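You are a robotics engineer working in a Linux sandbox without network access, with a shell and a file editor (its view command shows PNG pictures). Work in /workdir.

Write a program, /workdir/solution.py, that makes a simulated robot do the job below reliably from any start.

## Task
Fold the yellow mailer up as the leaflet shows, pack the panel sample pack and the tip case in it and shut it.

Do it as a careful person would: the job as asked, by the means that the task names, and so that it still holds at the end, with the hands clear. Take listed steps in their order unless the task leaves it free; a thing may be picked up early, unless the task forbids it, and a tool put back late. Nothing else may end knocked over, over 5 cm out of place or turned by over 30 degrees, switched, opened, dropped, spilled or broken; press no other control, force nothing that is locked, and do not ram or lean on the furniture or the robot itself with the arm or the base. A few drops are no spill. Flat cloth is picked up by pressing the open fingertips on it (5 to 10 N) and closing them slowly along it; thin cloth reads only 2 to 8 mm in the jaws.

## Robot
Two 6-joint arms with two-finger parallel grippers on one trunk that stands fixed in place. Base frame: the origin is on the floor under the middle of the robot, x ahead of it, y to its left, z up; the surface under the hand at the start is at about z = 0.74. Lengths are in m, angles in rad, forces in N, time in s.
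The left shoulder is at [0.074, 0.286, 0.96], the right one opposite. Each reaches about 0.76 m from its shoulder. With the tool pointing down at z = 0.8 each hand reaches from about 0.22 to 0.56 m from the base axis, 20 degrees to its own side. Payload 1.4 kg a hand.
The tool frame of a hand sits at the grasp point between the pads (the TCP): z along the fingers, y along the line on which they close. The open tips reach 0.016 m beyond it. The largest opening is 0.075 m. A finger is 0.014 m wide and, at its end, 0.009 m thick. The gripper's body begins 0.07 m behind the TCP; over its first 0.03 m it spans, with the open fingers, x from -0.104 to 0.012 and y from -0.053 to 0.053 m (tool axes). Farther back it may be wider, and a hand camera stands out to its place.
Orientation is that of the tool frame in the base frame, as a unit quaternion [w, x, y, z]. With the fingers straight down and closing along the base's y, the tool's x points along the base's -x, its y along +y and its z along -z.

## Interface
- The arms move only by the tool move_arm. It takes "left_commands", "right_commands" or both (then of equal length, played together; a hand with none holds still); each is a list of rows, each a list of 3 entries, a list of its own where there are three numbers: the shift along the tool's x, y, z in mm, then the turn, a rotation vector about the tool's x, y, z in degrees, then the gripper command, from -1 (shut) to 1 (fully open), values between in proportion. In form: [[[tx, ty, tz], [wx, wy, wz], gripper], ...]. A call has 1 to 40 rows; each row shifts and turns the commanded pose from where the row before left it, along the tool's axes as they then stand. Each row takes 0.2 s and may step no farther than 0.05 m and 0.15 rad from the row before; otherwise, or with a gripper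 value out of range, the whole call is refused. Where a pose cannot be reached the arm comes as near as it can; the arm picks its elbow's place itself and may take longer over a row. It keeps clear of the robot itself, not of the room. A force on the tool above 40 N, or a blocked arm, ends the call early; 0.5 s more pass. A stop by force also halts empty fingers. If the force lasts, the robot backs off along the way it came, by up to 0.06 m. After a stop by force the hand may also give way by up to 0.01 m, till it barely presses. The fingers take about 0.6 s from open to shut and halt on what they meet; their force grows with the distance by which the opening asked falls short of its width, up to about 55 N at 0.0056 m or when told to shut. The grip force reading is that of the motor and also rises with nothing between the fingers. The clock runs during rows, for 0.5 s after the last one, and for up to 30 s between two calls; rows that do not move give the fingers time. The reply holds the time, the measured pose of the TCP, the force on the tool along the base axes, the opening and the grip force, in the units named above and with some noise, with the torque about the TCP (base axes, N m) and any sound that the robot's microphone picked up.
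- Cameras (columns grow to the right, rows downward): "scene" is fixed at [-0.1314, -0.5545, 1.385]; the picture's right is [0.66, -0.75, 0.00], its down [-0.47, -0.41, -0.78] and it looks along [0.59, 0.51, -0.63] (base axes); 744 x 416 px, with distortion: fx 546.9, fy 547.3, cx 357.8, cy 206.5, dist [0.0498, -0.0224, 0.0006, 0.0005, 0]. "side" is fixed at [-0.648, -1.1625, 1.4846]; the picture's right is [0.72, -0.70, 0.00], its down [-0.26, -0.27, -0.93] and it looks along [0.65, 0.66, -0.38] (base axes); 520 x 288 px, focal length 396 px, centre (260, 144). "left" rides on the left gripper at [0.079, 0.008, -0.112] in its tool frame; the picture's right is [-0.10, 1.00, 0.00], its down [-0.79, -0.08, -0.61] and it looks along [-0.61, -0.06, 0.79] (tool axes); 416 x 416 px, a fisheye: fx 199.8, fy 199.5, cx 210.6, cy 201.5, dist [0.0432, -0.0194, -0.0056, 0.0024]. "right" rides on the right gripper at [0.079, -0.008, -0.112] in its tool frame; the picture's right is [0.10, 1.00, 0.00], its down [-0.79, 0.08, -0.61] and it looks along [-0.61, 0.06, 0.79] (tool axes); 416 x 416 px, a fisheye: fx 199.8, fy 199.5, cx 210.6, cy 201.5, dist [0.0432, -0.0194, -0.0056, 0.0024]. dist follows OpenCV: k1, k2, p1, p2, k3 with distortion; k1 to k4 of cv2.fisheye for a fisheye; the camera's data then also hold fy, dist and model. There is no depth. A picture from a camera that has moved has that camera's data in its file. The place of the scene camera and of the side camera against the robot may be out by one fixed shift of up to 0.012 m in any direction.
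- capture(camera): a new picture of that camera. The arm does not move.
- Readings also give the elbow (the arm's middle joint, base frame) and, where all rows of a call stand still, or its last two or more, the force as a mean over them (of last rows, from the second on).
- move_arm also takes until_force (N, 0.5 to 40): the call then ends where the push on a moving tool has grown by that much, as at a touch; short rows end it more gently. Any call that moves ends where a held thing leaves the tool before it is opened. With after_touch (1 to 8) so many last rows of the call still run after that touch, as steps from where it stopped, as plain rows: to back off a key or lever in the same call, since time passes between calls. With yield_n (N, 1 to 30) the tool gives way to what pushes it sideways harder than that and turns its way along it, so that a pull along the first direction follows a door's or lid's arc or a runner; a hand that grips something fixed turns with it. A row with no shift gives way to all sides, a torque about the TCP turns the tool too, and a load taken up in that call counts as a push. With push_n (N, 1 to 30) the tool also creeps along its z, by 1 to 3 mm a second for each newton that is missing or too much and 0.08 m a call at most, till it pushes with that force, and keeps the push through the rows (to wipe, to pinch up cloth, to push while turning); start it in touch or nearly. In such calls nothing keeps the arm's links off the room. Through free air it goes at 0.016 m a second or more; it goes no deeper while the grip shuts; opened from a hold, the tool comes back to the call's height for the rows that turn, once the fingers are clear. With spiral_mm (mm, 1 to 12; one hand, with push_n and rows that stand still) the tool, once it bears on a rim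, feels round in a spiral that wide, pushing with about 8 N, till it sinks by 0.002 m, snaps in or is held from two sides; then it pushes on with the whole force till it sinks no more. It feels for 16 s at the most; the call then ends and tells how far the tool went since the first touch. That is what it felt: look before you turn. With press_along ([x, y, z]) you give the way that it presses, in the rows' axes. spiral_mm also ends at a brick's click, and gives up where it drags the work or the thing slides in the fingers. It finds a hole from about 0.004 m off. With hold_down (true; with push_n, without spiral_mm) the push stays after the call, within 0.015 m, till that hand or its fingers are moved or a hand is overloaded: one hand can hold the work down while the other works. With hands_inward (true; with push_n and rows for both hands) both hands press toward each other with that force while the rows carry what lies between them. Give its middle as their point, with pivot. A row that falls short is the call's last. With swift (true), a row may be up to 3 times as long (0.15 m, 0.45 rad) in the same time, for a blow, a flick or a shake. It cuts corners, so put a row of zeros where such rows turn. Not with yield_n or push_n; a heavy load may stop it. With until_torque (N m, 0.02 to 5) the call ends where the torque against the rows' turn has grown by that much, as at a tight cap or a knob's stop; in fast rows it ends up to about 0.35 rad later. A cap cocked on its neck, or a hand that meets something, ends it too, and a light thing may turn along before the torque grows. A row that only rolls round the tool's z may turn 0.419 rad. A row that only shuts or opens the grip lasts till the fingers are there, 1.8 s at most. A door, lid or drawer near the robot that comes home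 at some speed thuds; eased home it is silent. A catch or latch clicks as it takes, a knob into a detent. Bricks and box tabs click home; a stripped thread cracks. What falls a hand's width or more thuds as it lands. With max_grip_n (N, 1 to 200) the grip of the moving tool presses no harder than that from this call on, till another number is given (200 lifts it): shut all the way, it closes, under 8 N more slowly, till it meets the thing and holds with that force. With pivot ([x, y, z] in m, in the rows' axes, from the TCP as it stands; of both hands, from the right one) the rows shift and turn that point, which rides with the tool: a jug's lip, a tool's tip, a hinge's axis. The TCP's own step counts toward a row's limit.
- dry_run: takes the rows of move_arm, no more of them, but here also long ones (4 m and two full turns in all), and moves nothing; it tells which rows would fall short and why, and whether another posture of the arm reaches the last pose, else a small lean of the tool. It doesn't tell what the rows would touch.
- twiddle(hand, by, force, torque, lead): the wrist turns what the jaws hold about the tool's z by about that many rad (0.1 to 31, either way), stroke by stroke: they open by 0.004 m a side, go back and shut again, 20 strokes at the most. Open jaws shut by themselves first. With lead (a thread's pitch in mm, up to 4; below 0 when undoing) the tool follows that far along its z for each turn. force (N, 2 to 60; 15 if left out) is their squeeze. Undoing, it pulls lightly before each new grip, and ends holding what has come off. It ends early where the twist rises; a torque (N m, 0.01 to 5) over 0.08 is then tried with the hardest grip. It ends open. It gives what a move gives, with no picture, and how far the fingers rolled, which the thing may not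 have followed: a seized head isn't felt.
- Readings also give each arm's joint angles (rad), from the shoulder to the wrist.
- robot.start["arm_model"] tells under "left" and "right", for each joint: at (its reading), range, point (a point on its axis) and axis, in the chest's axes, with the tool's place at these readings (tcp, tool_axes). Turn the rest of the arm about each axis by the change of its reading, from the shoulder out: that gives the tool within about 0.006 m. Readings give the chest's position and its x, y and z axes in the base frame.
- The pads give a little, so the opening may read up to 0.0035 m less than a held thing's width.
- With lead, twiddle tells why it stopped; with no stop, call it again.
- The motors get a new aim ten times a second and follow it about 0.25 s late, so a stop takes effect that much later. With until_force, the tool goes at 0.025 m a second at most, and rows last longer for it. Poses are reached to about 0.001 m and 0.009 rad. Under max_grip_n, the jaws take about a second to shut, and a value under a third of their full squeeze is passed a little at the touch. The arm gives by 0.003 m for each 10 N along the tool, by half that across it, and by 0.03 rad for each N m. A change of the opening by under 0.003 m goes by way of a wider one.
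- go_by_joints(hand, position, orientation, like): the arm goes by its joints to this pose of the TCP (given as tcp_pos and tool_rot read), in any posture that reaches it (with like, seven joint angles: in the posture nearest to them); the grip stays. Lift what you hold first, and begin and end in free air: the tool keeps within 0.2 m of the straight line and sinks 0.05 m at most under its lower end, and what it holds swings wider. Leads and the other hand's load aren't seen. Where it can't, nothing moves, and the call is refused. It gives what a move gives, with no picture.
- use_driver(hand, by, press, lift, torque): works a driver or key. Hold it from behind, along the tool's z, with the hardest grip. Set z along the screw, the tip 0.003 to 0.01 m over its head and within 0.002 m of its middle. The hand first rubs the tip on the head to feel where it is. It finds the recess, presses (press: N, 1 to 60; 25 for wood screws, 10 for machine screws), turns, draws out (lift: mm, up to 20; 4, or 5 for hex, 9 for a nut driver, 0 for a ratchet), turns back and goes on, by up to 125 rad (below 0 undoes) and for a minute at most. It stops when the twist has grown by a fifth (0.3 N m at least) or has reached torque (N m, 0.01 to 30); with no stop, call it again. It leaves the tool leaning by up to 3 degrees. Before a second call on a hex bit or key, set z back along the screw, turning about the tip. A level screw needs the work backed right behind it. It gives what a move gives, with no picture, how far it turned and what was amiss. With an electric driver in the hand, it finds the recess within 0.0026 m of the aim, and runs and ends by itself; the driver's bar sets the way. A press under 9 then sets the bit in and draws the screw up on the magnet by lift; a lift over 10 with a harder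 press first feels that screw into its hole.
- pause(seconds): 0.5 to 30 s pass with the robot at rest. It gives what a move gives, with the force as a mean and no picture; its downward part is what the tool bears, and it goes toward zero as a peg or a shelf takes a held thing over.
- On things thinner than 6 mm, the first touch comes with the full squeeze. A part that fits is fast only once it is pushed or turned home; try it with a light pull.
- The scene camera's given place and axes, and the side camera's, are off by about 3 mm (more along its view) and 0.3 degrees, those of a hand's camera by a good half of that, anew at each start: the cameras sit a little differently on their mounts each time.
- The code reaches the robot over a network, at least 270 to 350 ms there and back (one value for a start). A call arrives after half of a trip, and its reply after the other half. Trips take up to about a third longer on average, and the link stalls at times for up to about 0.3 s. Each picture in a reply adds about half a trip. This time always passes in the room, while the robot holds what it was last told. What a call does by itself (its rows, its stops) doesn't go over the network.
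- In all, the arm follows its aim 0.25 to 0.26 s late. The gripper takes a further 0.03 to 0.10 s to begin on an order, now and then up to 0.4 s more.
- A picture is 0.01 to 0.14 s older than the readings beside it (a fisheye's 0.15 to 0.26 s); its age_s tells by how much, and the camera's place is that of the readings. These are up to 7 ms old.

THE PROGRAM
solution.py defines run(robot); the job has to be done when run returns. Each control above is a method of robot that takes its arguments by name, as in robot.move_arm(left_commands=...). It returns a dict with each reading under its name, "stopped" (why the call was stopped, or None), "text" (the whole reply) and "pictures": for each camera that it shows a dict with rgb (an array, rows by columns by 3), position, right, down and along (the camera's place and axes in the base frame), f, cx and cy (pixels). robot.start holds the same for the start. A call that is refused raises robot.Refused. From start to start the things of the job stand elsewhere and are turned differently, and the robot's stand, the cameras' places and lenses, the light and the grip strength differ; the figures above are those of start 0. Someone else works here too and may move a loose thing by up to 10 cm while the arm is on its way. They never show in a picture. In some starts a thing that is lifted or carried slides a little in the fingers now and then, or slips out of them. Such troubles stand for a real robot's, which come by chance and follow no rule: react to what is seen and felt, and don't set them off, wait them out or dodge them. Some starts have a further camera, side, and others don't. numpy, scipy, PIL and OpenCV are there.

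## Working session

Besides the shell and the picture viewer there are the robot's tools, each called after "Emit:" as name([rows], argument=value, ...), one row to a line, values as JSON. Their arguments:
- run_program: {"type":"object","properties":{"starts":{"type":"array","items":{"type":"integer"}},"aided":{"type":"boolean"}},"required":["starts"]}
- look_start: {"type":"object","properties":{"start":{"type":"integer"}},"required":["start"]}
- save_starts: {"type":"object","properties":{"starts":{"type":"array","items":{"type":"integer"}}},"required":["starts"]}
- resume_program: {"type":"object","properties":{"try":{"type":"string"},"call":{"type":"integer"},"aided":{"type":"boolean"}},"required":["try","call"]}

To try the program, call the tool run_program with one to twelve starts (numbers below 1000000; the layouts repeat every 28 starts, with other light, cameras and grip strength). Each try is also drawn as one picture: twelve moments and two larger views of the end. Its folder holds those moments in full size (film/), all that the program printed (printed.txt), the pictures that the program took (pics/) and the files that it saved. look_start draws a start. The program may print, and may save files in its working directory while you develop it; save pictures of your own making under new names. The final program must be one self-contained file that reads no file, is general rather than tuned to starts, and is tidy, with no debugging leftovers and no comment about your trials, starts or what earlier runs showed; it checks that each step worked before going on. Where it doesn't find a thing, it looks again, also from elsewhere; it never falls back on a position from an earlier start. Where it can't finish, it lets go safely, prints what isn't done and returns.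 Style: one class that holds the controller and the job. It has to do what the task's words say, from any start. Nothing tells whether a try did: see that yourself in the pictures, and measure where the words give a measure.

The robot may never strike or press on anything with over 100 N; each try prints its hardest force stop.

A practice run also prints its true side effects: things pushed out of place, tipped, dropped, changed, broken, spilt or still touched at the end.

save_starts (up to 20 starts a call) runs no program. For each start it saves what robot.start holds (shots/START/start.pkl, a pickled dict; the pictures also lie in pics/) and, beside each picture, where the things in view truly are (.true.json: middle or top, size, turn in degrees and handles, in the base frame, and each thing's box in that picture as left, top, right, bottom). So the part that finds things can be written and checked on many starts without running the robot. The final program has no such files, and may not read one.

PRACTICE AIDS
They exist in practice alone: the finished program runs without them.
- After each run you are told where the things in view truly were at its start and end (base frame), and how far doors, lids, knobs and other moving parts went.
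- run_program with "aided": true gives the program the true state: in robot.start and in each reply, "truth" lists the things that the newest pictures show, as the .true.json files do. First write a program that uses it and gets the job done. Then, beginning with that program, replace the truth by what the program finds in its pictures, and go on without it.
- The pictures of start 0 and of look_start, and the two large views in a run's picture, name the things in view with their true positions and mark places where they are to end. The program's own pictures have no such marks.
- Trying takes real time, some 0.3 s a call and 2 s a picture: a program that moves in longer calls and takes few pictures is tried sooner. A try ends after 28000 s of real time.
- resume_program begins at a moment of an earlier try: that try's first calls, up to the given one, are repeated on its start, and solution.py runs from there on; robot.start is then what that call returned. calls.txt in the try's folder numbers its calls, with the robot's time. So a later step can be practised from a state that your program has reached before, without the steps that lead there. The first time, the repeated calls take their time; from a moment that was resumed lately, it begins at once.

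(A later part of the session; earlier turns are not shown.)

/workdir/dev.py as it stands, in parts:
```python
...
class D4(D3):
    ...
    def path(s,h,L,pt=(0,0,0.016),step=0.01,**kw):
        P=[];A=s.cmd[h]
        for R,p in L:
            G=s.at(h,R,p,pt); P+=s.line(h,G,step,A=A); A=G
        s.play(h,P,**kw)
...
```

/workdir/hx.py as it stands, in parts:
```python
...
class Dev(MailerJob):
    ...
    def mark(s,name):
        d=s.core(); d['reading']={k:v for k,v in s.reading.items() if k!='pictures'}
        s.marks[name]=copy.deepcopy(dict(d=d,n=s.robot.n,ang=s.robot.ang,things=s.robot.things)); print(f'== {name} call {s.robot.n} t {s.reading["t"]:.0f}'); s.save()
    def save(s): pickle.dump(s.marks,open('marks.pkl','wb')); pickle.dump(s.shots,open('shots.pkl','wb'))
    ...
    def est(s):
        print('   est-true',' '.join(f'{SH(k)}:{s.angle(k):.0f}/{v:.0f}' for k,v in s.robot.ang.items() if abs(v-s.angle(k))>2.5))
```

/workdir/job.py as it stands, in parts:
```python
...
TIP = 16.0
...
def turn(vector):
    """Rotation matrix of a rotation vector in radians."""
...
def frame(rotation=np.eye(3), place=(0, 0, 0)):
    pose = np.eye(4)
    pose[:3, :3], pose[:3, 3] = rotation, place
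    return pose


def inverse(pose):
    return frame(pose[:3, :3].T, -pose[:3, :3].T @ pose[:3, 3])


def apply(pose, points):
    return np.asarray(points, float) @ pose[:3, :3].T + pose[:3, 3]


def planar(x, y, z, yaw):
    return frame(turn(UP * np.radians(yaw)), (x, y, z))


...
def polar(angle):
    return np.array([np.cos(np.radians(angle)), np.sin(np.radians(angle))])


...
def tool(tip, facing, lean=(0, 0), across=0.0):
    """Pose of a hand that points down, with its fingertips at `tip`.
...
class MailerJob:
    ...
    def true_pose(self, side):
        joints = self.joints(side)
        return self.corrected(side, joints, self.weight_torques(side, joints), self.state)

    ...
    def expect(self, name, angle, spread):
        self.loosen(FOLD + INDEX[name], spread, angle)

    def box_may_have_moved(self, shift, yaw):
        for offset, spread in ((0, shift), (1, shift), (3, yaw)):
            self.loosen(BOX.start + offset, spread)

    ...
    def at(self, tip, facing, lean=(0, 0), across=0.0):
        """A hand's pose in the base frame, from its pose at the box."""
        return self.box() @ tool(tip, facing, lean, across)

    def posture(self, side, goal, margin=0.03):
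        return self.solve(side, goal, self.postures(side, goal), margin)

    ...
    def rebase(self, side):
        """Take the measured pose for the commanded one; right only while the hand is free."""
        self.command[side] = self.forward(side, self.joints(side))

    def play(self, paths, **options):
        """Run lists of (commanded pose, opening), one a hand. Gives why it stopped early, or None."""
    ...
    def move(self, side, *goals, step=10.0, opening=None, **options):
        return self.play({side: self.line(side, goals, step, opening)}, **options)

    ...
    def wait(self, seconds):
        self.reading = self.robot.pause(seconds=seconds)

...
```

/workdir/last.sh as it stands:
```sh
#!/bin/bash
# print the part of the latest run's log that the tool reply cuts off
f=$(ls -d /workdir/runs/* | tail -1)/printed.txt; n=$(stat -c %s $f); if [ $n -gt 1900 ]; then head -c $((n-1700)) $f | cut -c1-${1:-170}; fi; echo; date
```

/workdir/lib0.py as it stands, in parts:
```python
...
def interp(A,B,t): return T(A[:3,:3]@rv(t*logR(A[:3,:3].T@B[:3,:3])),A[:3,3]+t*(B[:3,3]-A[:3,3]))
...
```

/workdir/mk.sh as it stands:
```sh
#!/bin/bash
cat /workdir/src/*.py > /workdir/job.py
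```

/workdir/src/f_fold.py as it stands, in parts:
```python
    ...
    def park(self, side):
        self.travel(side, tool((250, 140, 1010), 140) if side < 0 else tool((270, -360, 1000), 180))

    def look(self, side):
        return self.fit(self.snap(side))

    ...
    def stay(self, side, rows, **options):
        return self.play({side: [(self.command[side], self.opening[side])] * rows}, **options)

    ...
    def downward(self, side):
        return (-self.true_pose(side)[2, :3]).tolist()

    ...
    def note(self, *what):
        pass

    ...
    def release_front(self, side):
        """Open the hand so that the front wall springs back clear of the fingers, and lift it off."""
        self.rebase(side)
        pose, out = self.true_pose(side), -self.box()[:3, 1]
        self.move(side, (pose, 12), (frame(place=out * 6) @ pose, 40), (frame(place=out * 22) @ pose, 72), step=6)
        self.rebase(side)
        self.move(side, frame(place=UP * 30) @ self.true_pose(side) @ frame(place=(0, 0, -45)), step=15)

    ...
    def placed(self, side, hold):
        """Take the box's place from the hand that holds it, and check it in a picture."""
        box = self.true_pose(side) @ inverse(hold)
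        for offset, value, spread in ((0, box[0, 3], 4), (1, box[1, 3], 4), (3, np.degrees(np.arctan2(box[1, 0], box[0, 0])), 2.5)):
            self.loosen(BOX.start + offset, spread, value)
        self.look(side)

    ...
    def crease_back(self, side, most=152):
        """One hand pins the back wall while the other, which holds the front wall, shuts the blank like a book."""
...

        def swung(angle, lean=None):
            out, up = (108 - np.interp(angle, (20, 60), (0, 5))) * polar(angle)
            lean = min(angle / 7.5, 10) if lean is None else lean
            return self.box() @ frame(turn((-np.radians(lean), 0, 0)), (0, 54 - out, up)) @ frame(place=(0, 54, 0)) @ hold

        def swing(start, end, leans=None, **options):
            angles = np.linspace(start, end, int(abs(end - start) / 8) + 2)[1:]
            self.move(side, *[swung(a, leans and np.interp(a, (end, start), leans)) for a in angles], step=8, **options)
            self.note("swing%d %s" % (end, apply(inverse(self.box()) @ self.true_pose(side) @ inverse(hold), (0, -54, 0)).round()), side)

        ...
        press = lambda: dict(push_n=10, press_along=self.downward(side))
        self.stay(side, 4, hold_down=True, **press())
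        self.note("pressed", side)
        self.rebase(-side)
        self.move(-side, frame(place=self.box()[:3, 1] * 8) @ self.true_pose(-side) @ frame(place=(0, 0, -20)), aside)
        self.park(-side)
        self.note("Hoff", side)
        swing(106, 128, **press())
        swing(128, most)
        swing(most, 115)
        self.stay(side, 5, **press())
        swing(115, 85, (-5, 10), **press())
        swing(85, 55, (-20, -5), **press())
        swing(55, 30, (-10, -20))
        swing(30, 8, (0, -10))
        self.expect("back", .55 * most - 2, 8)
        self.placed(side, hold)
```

Emit:
resume_program(try="045_start24", call=108, aided=true)

```text
start 24: the program ran to its end; ended at 259 s after 37 calls; force stops 0; side effects: none; picture: runs/047_start24/film.png
truly, at the start (base frame, m): yellow mailer middle [0.398, -0.156, 0.741], turned -148.0 degrees; panel sample pack middle [0.55, 0.115, 0.749], turned 170.0 degrees; yellow mailer inside top [0.4, -0.159, 0.743], turned -148.0 degrees; tip case middle [0.737, -0.101, 0.748], turned 7.0 degrees; yellow mailer right back ear middle [0.35, -0.283, 0.741], turned to 0.0 degrees (shut 90.0, open 0.0); yellow mailer right outer wall middle [0.299, -0.219, 0.741], turned to -0.0 degrees (shut 90.0, open 0.0); yellow mailer right wall top middle [0.271, -0.236, 0.741], turned to 0.0 degrees (shut 90.0, open 0.0); yellow mailer right inner wall middle [0.243, -0.253, 0.741], turned to 0.0 degrees (shut 90.0, open 0.0); yellow mailer right lid wing middle [0.404, -0.349, 0.741], turned to 0.0 degrees (shut 90.0, open 0.0); yellow mailer back wall middle [0.443, -0.226, 0.741], turned to -0.0 degrees (shut 90.0, open 0.0); yellow mailer left front ear middle [0.446, -0.028, 0.741],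 turned to -0.0 degrees (shut 90.0, open 0.0); yellow mailer lid middle [0.487, -0.295, 0.741], turned to -0.0 degrees (shut 90.0, open 0.0); yellow mailer right front ear middle [0.263, -0.144, 0.741], turned to -0.0 degrees (shut 90.0, open 0.0); yellow mailer front wall middle [0.354, -0.085, 0.741], turned to 0.0 degrees (shut 90.0, open 0.0); brake nut middle [0.223, -0.407, 0.747], turned -135.0 degrees; driver card middle [0.297, -0.46, 0.76], turned -130.0 degrees
truly, at the end (base frame, m): yellow mailer middle [0.344, -0.143, 0.741], turned -98.0 degrees; panel sample pack middle [0.55, 0.115, 0.749], turned 170.0 degrees; yellow mailer inside top [0.348, -0.144, 0.743], turned -98.0 degrees; tip case middle [0.737, -0.101, 0.748], turned 7.0 degrees; yellow mailer front wall middle [0.268, -0.132, 0.759], turned to 36.8 degrees (shut 90.0, open 0.0); yellow mailer right front ear middle [0.253, -0.239, 0.758], turned to 0.0 degrees (shut 90.0, open 0.0); yellow mailer right outer wall middle [0.327, -0.26, 0.742], turned to 0.4 degrees (shut 90.0, open 0.0); yellow mailer right wall top middle [0.322, -0.292, 0.742], turned to -0.1 degrees (shut 90.0, open 0.0); yellow mailer left front ear middle [0.285, -0.024, 0.758], turned to -0.3 degrees (shut 90.0, open 0.0); yellow mailer back wall middle [0.411, -0.153, 0.768], turned to 62.4 degrees (shut 90.0, open 0.0); yellow mailer right back ear middle [0.395, -0.26, 0.766], turned to 0.2 degrees (shut 90.0, open 0.0); yellow mailer lid middle [0.449, -0.159, 0.84], turned to 0.2 degrees (shut 90.0, open 0.0); yellow mailer right inner wall middle [0.317, -0.324, 0.742], turned to -0.1 degrees (shut 90.0, open 0.0); yellow mailer right lid wing middle [0.434, -0.256, 0.841], turned to 0.2 degrees (shut 90.0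, open 0.0); yellow mailer left outer wall middle [0.362, -0.026, 0.742], turned to 0.2 degrees (shut 90.0, open 0.0); yellow mailer left back ear middle [0.427, -0.045, 0.766], turned to 0.0 degrees (shut 90.0, open 0.0)
truly, parts that move: yellow mailer right back ear turns from 90 (shut) to 0 (open) degrees: 0 at the start, 0 to 0 on the way, 0 at the end; yellow mailer right outer wall turns from 90 (shut) to 0 (open) degrees: -0 at the start, -0 to -0 on the way, -0 at the end; yellow mailer right wall top turns from 90 (shut) to 0 (open) degrees: 0 at the start, 0 to 0 on the way, 0 at the end; yellow mailer right inner wall turns from 90 (shut) to 0 (open) degrees: 0 at the start, 0 to 0 on the way, 0 at the end; yellow mailer right lid wing turns from 90 (shut) to 0 (open) degrees: 0 at the start, 0 to 0 on the way, 0 at the end; yellow mailer back wall turns from 90 (shut) to 0 (open) degrees: -0 at the start, -0 to -0 on the way, -0 at the end; yellow mailer left front ear turns from 90 (shut) to 0 (open) degrees: -0 at the start, -0 to -0 on the way, -0 at the end; yellow mailer lid turns from 90 (shut) to 0 (open) degrees: -0 at the start, -0 to -0 on the way, -0 at the end
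H w0 g39 #118 tip[-58  93   3] ln[-40  11] F[-6 -1 18] dB[0 1 0] tilt1 
swing106 [  5.  57. 105.] w3 g18 #120 tip[ 55  62 123] ln[-1 15] F[ 0 -7  8] dB[ 3 55  3] tilt87 B=86 F=20
pressed w3 g18 #122 tip[ 55  63 123] ln[-1 15] F[ 0 -6 10] dB[ 3 55  3] tilt87 
Hoff w3 g17 #125 tip[ 55  62 123] ln[-1 15] F[ 0 -2 10] dB[ 2 56  2] tilt86 
swing128 [  2. 107.  96.] w3 g16 #127 tip[ 52 111 115] ln[-1 11] F[ 2 -3  7] dB[ 1 84  2] tilt115 B=115 F=-14
swing152 [  1. 148.  65.] w3 g17 #129 tip[ 51 152  84] ln[-1  8] F[ 0  1 15] dB[  1 105   2] tilt144 o+=-3 B=139 lid=5 F=-46
swing115 [  1.  95. 101.] w3 g17 #131 tip[ 51  99 120] ln[-1 10] F[-2  4  2] dB[ 2 78  2] tilt109 B=109 F=-9
swing85 [  4.  48. 103.] w3 g17 #134 tip[ 54  47 123] ln[-1 -6] F[-1  2 15] dB[ 3 54  2] tilt84 B=84
swing55 [  7. -10.  80.] w3 g17 #136 tip[ 56 -15  99] ln[ -1 -19] F[-2  0  4] dB[ 4 23  2] tilt49 B=62 F=22
swing30 [  4. -36.  52.] w3 g17 #138 tip[ 54 -39  71] ln[ -1 -11] F[ 3 -2  2] dB[ 2 10  1] tilt30 F=48
swing8 [  6. -51.  13.] w3 g17 #140 tip[ 56 -51  32] ln[-1 -1] F[ 0 -1  2] dB[3 2 1] tilt8 F=80
   est-true B:69/62 F:89/80
== booked call 141 t 252
free #145 F=37
   est-true 
== B call 145 t 257
```

```bash
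cd /workdir && ./last.sh
```

```text
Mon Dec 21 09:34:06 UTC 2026
```

```bash
cd /workdir
cat > d2.py <<'E'
from design import *
def mar(side,box,g):
    q,m=J.posture(side,planar(box[0],box[1],740,box[2])@g,0.0); lo,hi=J.arms[side]['range'].T
    return -m if m>1 else np.degrees(np.minimum(q-lo,hi-q)).min()
for box in ((325,-135,-100),(305,-135,-100),(305,-165,-100),(325,-165,-105),(305,-110,-100),(305,-110,-90),(345,-165,-95)):
  o=[]
  for b in (90,120,140,160):
    best=-9
    for l in range(0,60,3):
        y,z=polar(b)*108; u=polar(90-l)*19
        if mar(1,box,tool((50,54-y+u[0],z+u[1]),0,(0,l)))<4: break
        best=l
    o.append(best)
  print(box,o,'H',[round(mar(-1,box,tool((-60,95,3),180,(-38,l)))) for l in (0,4,8,12)])
E
python3 d2.py
```

```text
(325, -135, -100) [21, 15, 15, 15] H [56, 52, 43, 32]
(305, -135, -100) [24, 18, 18, 18] H [56, 54, 49, 40]
(305, -165, -100) [24, 21, 18, 18] H [57, 54, 46, 36]
(325, -165, -105) [24, 18, 18, 18] H [49, 38, -2, -17]
(305, -110, -100) [24, 18, 18, 18] H [55, 53, 50, 42]
(305, -110, -90) [21, 15, 15, 15] H [59, 56, 53, 51]
(345, -165, -95) [18, 12, 12, 12] H [55, 51, 42, 27]
```

```bash
cd /workdir && python3 - <<'E'
s=open('/workdir/src/f_fold.py').read()
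s=s.replace('''        swing(128, most)
        swing(most, 115)
''','''        swing(128, most, (16, 10))
        self.stay(side, 6, push_n=5, press_along=self.downward(side), hold_down=True)
        self.note("flat", side)
        self.wait(30)
        self.wait(30)
        self.note("crept", side)
        swing(most, 115, (10, 16))
''')
open('/workdir/src/f_fold.py','w').write(s)
E
./mk.sh; cat > solution.py <<'E'
import sys; sys.path.insert(0,'/workdir')
from hx import *
def run(robot):
  d=Dev(robot,'045','carried')
  try:
    d.crease_back(1); d.est(); d.mark('booked')
    d.release_front(1); d.expect('front',40,8); d.box_may_have_moved(3,2); d.look(1); d.note('free'); d.est(); d.mark('B')
    for k in range(3): d.wait(30); d.note('later')
  finally: d.save()
E
```

```text
(no output)
```

Emit:
resume_program(try="045_start24", call=108, aided=true)

```text
start 24: the program ran to its end; ended at 417 s after 48 calls; force stops 0; side effects: none; picture: runs/048_start24/film.png
truly, at the start (base frame, m): yellow mailer middle [0.398, -0.156, 0.741], turned -148.0 degrees; panel sample pack middle [0.55, 0.115, 0.749], turned 170.0 degrees; yellow mailer inside top [0.4, -0.159, 0.743], turned -148.0 degrees; tip case middle [0.737, -0.101, 0.748], turned 7.0 degrees; yellow mailer right back ear middle [0.35, -0.283, 0.741], turned to 0.0 degrees (shut 90.0, open 0.0); yellow mailer right outer wall middle [0.299, -0.219, 0.741], turned to -0.0 degrees (shut 90.0, open 0.0); yellow mailer right wall top middle [0.271, -0.236, 0.741], turned to 0.0 degrees (shut 90.0, open 0.0); yellow mailer right inner wall middle [0.243, -0.253, 0.741], turned to 0.0 degrees (shut 90.0, open 0.0); yellow mailer right lid wing middle [0.404, -0.349, 0.741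], turned to 0.0 degrees (shut 90.0, open 0.0); yellow mailer back wall middle [0.443, -0.226, 0.741], turned to -0.0 degrees (shut 90.0, open 0.0); yellow mailer left front ear middle [0.446, -0.028, 0.741], turned to -0.0 degrees (shut 90.0, open 0.0); yellow mailer lid middle [0.487, -0.295, 0.741], turned to -0.0 degrees (shut 90.0, open 0.0); yellow mailer right front ear middle [0.263, -0.144, 0.741], turned to -0.0 degrees (shut 90.0, open 0.0); yellow mailer front wall middle [0.354, -0.085, 0.741], turned to 0.0 degrees (shut 90.0, open 0.0); brake nut middle [0.223, -0.407, 0.747], turned -135.0 degrees; driver card middle [0.297, -0.46, 0.76], turned -130.0 degrees
truly, at the end (base frame, m): yellow mailer middle [0.357, -0.142, 0.741], turned -97.0 degrees; panel sample pack middle [0.55, 0.115, 0.749], turned 170.0 degrees; yellow mailer inside top [0.361, -0.143, 0.743], turned -97.0 degrees; tip case middle [0.737, -0.101, 0.748], turned 7.0 degrees; yellow mailer front wall middle [0.282, -0.133, 0.762], turned to 43.8 degrees (shut 90.0, open 0.0); yellow mailer right front ear middle [0.269, -0.241, 0.761], turned to 0.1 degrees (shut 90.0, open 0.0); yellow mailer right outer wall middle [0.342, -0.259, 0.742], turned to 0.3 degrees (shut 90.0, open 0.0); yellow mailer right wall top middle [0.338, -0.292, 0.742], turned to -0.1 degrees (shut 90.0, open 0.0); yellow mailer left front ear middle [0.297, -0.025, 0.761], turned to -0.3 degrees (shut 90.0, open 0.0); yellow mailer back wall middle [0.421, -0.151, 0.769], turned to 67.6 degrees (shut 90.0, open 0.0); yellow mailer right back ear middle [0.407, -0.258, 0.768], turned to 0.7 degrees (shut 90.0, open 0.0); yellow mailer right inner wall middle [0.333, -0.324, 0.742], turned to -0.1 degrees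 (shut 90.0, open 0.0); yellow mailer lid middle [0.452, -0.155, 0.845], turned to 0.1 degrees (shut 90.0, open 0.0); yellow mailer right lid wing middle [0.44, -0.252, 0.845], turned to 0.8 degrees (shut 90.0, open 0.0); yellow mailer left outer wall middle [0.372, -0.025, 0.742], turned to 0.2 degrees (shut 90.0, open 0.0); yellow mailer left back ear middle [0.435, -0.043, 0.768], turned to 0.0 degrees (shut 90.0, open 0.0)
truly, parts that move: yellow mailer right back ear turns from 90 (shut) to 0 (open) degrees: 0 at the start, 0 to 0 on the way, 0 at the end; yellow mailer right outer wall turns from 90 (shut) to 0 (open) degrees: -0 at the start, -0 to -0 on the way, -0 at the end; yellow mailer right wall top turns from 90 (shut) to 0 (open) degrees: 0 at the start, 0 to 0 on the way, 0 at the end; yellow mailer right inner wall turns from 90 (shut) to 0 (open) degrees: 0 at the start, 0 to 0 on the way, 0 at the end; yellow mailer right lid wing turns from 90 (shut) to 0 (open) degrees: 0 at the start, 0 to 0 on the way, 0 at the end; yellow mailer back wall turns from 90 (shut) to 0 (open) degrees: -0 at the start, -0 to -0 on the way, -0 at the end; yellow mailer left front ear turns from 90 (shut) to 0 (open) degrees: -0 at the start, -0 to -0 on the way, -0 at the end; yellow mailer lid turns from 90 (shut) to 0 (open) degrees: -0 at the start, -0 to -0 on the way, -0 at the end
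H w0 g39 #118 tip[-60  92   4] ln[-40  11] F[-5  1 18] dB[0 1 0] tilt1 
swing106 [  6.  57. 105.] w3 g18 #120 tip[ 56  63 124] ln[-1 15] F[ 1 -7  7] dB[ 4 55  3] tilt86 B=86 F=20
pressed w3 g18 #122 tip[ 56  62 123] ln[-1 15] F[-3 -3 12] dB[ 4 55  3] tilt86 
Hoff w3 g17 #125 tip[ 56  62 123] ln[-1 15] F[-3 -1 11] dB[ 4 56  3] tilt86 
swing128 [  3. 107.  97.] w3 g17 #127 tip[ 53 111 115] ln[-1 11] F[ 3 -3  8] dB[ 2 85  2] tilt116 B=115 F=-15
swing152 [  1. 148.  66.] w3 g17 #129 tip[ 51 152  84] ln[-1  8] F[ 0  0 15] dB[  1 105   2] tilt144 o+=-3 B=139 lid=5 F=-46
flat w3 g17 #131 tip[ 51 149  88] ln[-1  9] F[-1  2  7] dB[  2 104   2] tilt141 B=138 lid=3 F=-43
crept w3 g17 #134 tip[ 52 145  91] ln[ 0 10] F[0 0 5] dB[  1 101   2] tilt137 B=136 F=-37
swing115 [  1.  95. 115.] w3 g16 #136 tip[ 51  98 133] ln[ 0 10] F[-2  4  0] dB[ 0 88  1] tilt98 B=95 F=2
swing85 [ 3. 37. 97.] w3 g17 #139 tip[ 53  36 116] ln[ 0 -3] F[-3  0 10] dB[ 1 57  1] tilt66 B=68 F=21
swing55 [ 3. -5. 62.] w3 g17 #141 tip[ 53 -10  80] ln[  0 -19] F[-2  0  2] dB[ 0 37  2] tilt35 F=36
swing30 [  1. -26.  35.] w3 g16 #143 tip[ 51 -29  53] ln[  0 -12] F[2 0 2] dB[-1 25  2] tilt20 F=57
swing8 [  3. -40.  -3.] w3 g17 #145 tip[ 53 -40  16] ln[ 0 -2] F[ 0 -2 12] dB[-1 15  2] tilt0 F=87
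   est-true 
== booked call 146 t 317
free #150 F=44
   est-true 
== B call 150 t 322
later #152 
later #154 
later #156
```

```bash
cd /workdir && ./last.sh
```

```text
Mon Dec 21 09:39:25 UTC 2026
```

```bash
cd /workdir
python3 - <<'E'
s=open('/workdir/src/f_fold.py').read()
a=s.index('        def swung(angle, lean=None):')
s=s[:a]+'''        def swung(angle, lean):
            out, up = (108 - np.interp(angle, (20, 60), (0, 5))) * polar(angle)
            return self.box() @ frame(turn((-np.radians(lean), 0, 0)), (0, 54 - out, up)) @ frame(place=(0, 54, 0)) @ hold

        def swing(start, end, **options):
            self.move(side, *[swung(*goal) for goal in np.linspace(start, end, int(abs(end[0] - start[0]) / 8) + 2)[1:]], step=8, **options)
            self.note("swing%d %s" % (end[0], apply(inverse(self.box()) @ self.true_pose(side) @ inverse(hold), (0, -54, 0)).round()), side)

        def pressing(angle, radius, lean, opening):
            out, up = radius * polar(angle) + 4 * polar(angle - 90)
            return self.at((x, 57 - out, up), 90 - 90 * side, (0, lean), side * (opening / 2 + 4)), opening

        x = apply(hold, (0, 0, TIP))[0]
        swing((0, 0), (106, 12))
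        press = lambda: dict(push_n=10, press_along=self.downward(side))
        self.stay(side, 4, hold_down=True, **press())
        self.rebase(-side)
        self.move(-side, frame(place=self.box()[:3, 1] * 8) @ self.true_pose(-side) @ frame(place=(0, 0, -20)), aside)
        self.park(-side)
        self.note("Hoff", side)
        swing((106, 12), (128, 12), **press())
        swing((128, 12), (144, 12))
        self.move(side, pressing(138, 104, 10, 14), pressing(145, 94, 6, 45), pressing(155, 92, 2, 72), pressing(172, 92, -3, 75), step=6)
        self.note("low", side, side * 41)
        self.stay(side, 8, push_n=10, press_along=self.downward(side))
        self.note("flat", side, side * 41)
        self.move(side, pressing(165, 92, -3, 75), pressing(150, 92, 2, 70), pressing(135, 94, 8, 45), pressing(128, 104, 10, 12), step=6)
        self.note("raised", side, side * 10)
        self.play({side: [(self.command[side], 0)] * 4})
        self.note("regrip", side)
        hold = tool((x, -54, 5), 90 - 90 * side)
        swing((128, 10), (112, 10))
        self.stay(side, 5, **press())
        swing((112, 10), (85, -5), **press())
        swing((85, -5), (55, -20), **press())
        self.rebase(side)
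        swing((55, -20), (30, -10))
        swing((30, -10), (5, 0))
        self.expect("back", 85, 8)
        self.placed(side, hold)
'''
open('/workdir/src/f_fold.py','w').write(s)
E
./mk.sh; sed -i '/later/d' solution.py
```

```text
(no output)
```

Emit:
resume_program(try="045_start24", call=108, aided=true)

```text
start 24: the program ran to its end; ended at 271 s after 44 calls; force stops 2, the hardest at 51 N; side effects: none; picture: runs/049_start24/film.png
truly, at the start (base frame, m): yellow mailer middle [0.398, -0.156, 0.741], turned -148.0 degrees; panel sample pack middle [0.55, 0.115, 0.749], turned 170.0 degrees; yellow mailer inside top [0.4, -0.159, 0.743], turned -148.0 degrees; tip case middle [0.737, -0.101, 0.748], turned 7.0 degrees; yellow mailer right back ear middle [0.35, -0.283, 0.741], turned to 0.0 degrees (shut 90.0, open 0.0); yellow mailer right outer wall middle [0.299, -0.219, 0.741], turned to -0.0 degrees (shut 90.0, open 0.0); yellow mailer right wall top middle [0.271, -0.236, 0.741], turned to 0.0 degrees (shut 90.0, open 0.0); yellow mailer right inner wall middle [0.243, -0.253, 0.741], turned to 0.0 degrees (shut 90.0, open 0.0); yellow mailer right lid wing middle [0.404, -0.349, 0.741], turned to 0.0 degrees (shut 90.0, open 0.0); yellow mailer back wall middle [0.443, -0.226, 0.741], turned to -0.0 degrees (shut 90.0, open 0.0); yellow mailer left front ear middle [0.446, -0.028, 0.741], turned to -0.0 degrees (shut 90.0, open 0.0); yellow mailer lid middle [0.487, -0.295, 0.741], turned to -0.0 degrees (shut 90.0, open 0.0); yellow mailer right front ear middle [0.263, -0.144, 0.741], turned to -0.0 degrees (shut 90.0, open 0.0); yellow mailer front wall middle [0.354, -0.085, 0.741], turned to 0.0 degrees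 (shut 90.0, open 0.0); brake nut middle [0.223, -0.407, 0.747], turned -135.0 degrees; driver card middle [0.297, -0.46, 0.76], turned -130.0 degrees
truly, at the end (base frame, m): yellow mailer middle [0.334, -0.136, 0.793], turned -100.0 degrees; panel sample pack middle [0.55, 0.115, 0.749], turned 170.0 degrees; yellow mailer inside top [0.337, -0.137, 0.789], turned -100.0 degrees; tip case middle [0.737, -0.101, 0.748], turned 7.0 degrees; yellow mailer front wall middle [0.304, -0.131, 0.87], turned to -4.7 degrees (shut 90.0, open 0.0); yellow mailer right front ear middle [0.287, -0.239, 0.869], turned to 0.0 degrees (shut 90.0, open 0.0); yellow mailer right outer wall middle [0.315, -0.253, 0.793], turned to 1.1 degrees (shut 90.0, open 0.0); yellow mailer right wall top middle [0.31, -0.285, 0.793], turned to -0.1 degrees (shut 90.0, open 0.0); yellow mailer left front ear middle [0.323, -0.024, 0.869], turned to 0.0 degrees (shut 90.0, open 0.0); yellow mailer right inner wall middle [0.305, -0.317, 0.793], turned to -0.1 degrees (shut 90.0, open 0.0); yellow mailer right back ear middle [0.362, -0.251, 0.742], turned to 0.1 degrees (shut 90.0, open 0.0); yellow mailer back wall middle [0.381, -0.144, 0.742], turned to 70.2 degrees (shut 90.0, open 0.0); yellow mailer left outer wall middle [0.354, -0.02, 0.793], turned to -0.2 degrees (shut 90.0, open 0.0); yellow mailer left wall top middle [0.359, 0.012, 0.793], turned to -0.0 degrees (shut 90.0, open 0.0); yellow mailer right lid wing middle [0.443, -0.255, 0.758], turned to 0.8 degrees (shut 90.0, open 0.0); yellow mailer lid middle [0.459, -0.157, 0.757], turned to 17.6 degrees (shut 90.0, open 0.0)
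truly, parts that move: yellow mailer right back ear turns from 90 (shut) to 0 (open) degrees: 0 at the start, 0 to 0 on the way, 0 at the end; yellow mailer right outer wall turns from 90 (shut) to 0 (open) degrees: -0 at the start, -0 to -0 on the way, -0 at the end; yellow mailer right wall top turns from 90 (shut) to 0 (open) degrees: 0 at the start, 0 to 0 on the way, 0 at the end; yellow mailer right inner wall turns from 90 (shut) to 0 (open) degrees: 0 at the start, 0 to 0 on the way, 0 at the end; yellow mailer right lid wing turns from 90 (shut) to 0 (open) degrees: 0 at the start, 0 to 0 on the way, 0 at the end; yellow mailer back wall turns from 90 (shut) to 0 (open) degrees: -0 at the start, -0 to -0 on the way, -0 at the end; yellow mailer left front ear turns from 90 (shut) to 0 (open) degrees: -0 at the start, -0 to -0 on the way, -0 at the end; yellow mailer lid turns from 90 (shut) to 0 (open) degrees: -0 at the start, -0 to -0 on the way, -0 at the end
H w0 g39 #118 tip[-58  93   3] ln[-40  10] F[-6  3 19] dB[0 1 0] tilt1 
swing106 [  6.  59. 104.] w3 g18 #120 tip[ 56  64 123] ln[-1 17] F[ 1 -7  7] dB[ 3 56  3] tilt87 B=87 F=20
Hoff w3 g17 #124 tip[ 55  62 123] ln[-1 17] F[-2 -2 11] dB[ 3 55  3] tilt86 B=86 F=23
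swing128 [  2. 105.  97.] w3 g17 #126 tip[ 52 110 115] ln[-1 14] F[ 1 -2 10] dB[ 2 85  3] tilt117 B=116 F=-14
swing144 [  1. 140.  72.] w3 g17 #128 tip[ 51 144  90] ln[ 0 11] F[ 1 -2  8] dB[  1 100   3] tilt137 B=137 F=-37
low w72 g1 #130 tip[ 50 144  38] ln[-1 -2] F[-2  1 21] dB[  0 128   2] tilt180 be+=-8 B=141 lid=38 F=-51
flat w73 g2 #132 tip[ 49 149  37] ln[-1 -3] F[-4  4 13] dB[ -1 129   2] tilt179 lid=40 F=-52
raised w12 g0 #134 tip[ 50 115  97] ln[ 0 11] F[-2  5  0] dB[  1 107   3] tilt114 B=99 lid=17 F=-11
regrip w2 g50 #136 tip[ 50 125  96] ln[ 0 11] F[ 1 -2  0] dB[ -1 119   1] tilt100 B=92
swing112 [ -1.  89. 108.] w2 g50 #138 tip[ 50  91 113] ln[ 0 11] F[-2  5 -1] dB[ 0 85  1] tilt101 B=82
swing85 [-1. 58. 81.] w2 g50 #141 tip[49 58 86] ln[ 0 -7] F[ 5  2 15] dB[-1 64  0] tilt82 lid=18
swing55 [-3. 22. 71.] w3 g50 #143 tip[48 20 75] ln[  0 -26] F[2 5 8] dB[-2 40 -1] tilt61 o+=2 B=70 F=2
  STOP#144 stopped in row 11 (right hand): the force on the tool passed its limit at 47 N (the readings are from after th
swing30 [ -3. -11.  77.] w2 g50 #145 tip[ 47 -11  82] ln[  0 -18] F[ 3 -2 11] dB[-4  0  1] tilt71 
  STOP#146 stopped in row 5 (right hand): the force on the tool passed its limit at 51 N (the readings are from after the
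swing5 [-1. -9. 77.] w2 g49 #147 tip[ 49 -10  82] ln[ -1 -19] F[-3  0  7] dB[-4  0  1] tilt71 
   est-true B:85/71 lid:0/18 F:89/0
== booked call 148 t 265
free #152 dB[ -2 -42   0] tilt70 F=-5
   est-true B:85/70 lid:0/18 F:40/-5
== B call 152 t 270
```

```bash
cd /workdir && ./last.sh
```

```text
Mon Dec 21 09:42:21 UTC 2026
```

```bash
cd /workdir && ls && wc -l src/*.py hx.py design.py
```

```text
__pycache__
cal.pkl
cal1.py
cal2.py
cal3.py
cal4.py
cal6.pkl
cal_033_start18.pkl
cal_033_start9.pkl
cam.py
chk.py
d1.py
d2.py
d3.py
design.py
dev.py
e1.py
flat.py
geo.py
guard.py
guard2.py
hand.py
handv.py
hx.py
job.py
last.sh
lib0.py
mask1.py
mk.sh
ov.py
pics
runs
shots
solution.py
src
start0
t1.py
t2.py
t3.py
t4.py
t5.py
t6.py
tmpl.py
tmpl2.py
v
  136 src/a_head.py
  105 src/b_kin.py
   77 src/c_card.py
  154 src/d_cam.py
   90 src/e_move.py
  211 src/f_fold.py
    7 src/z_tail.py
   81 hx.py
   33 design.py
  894 total
```

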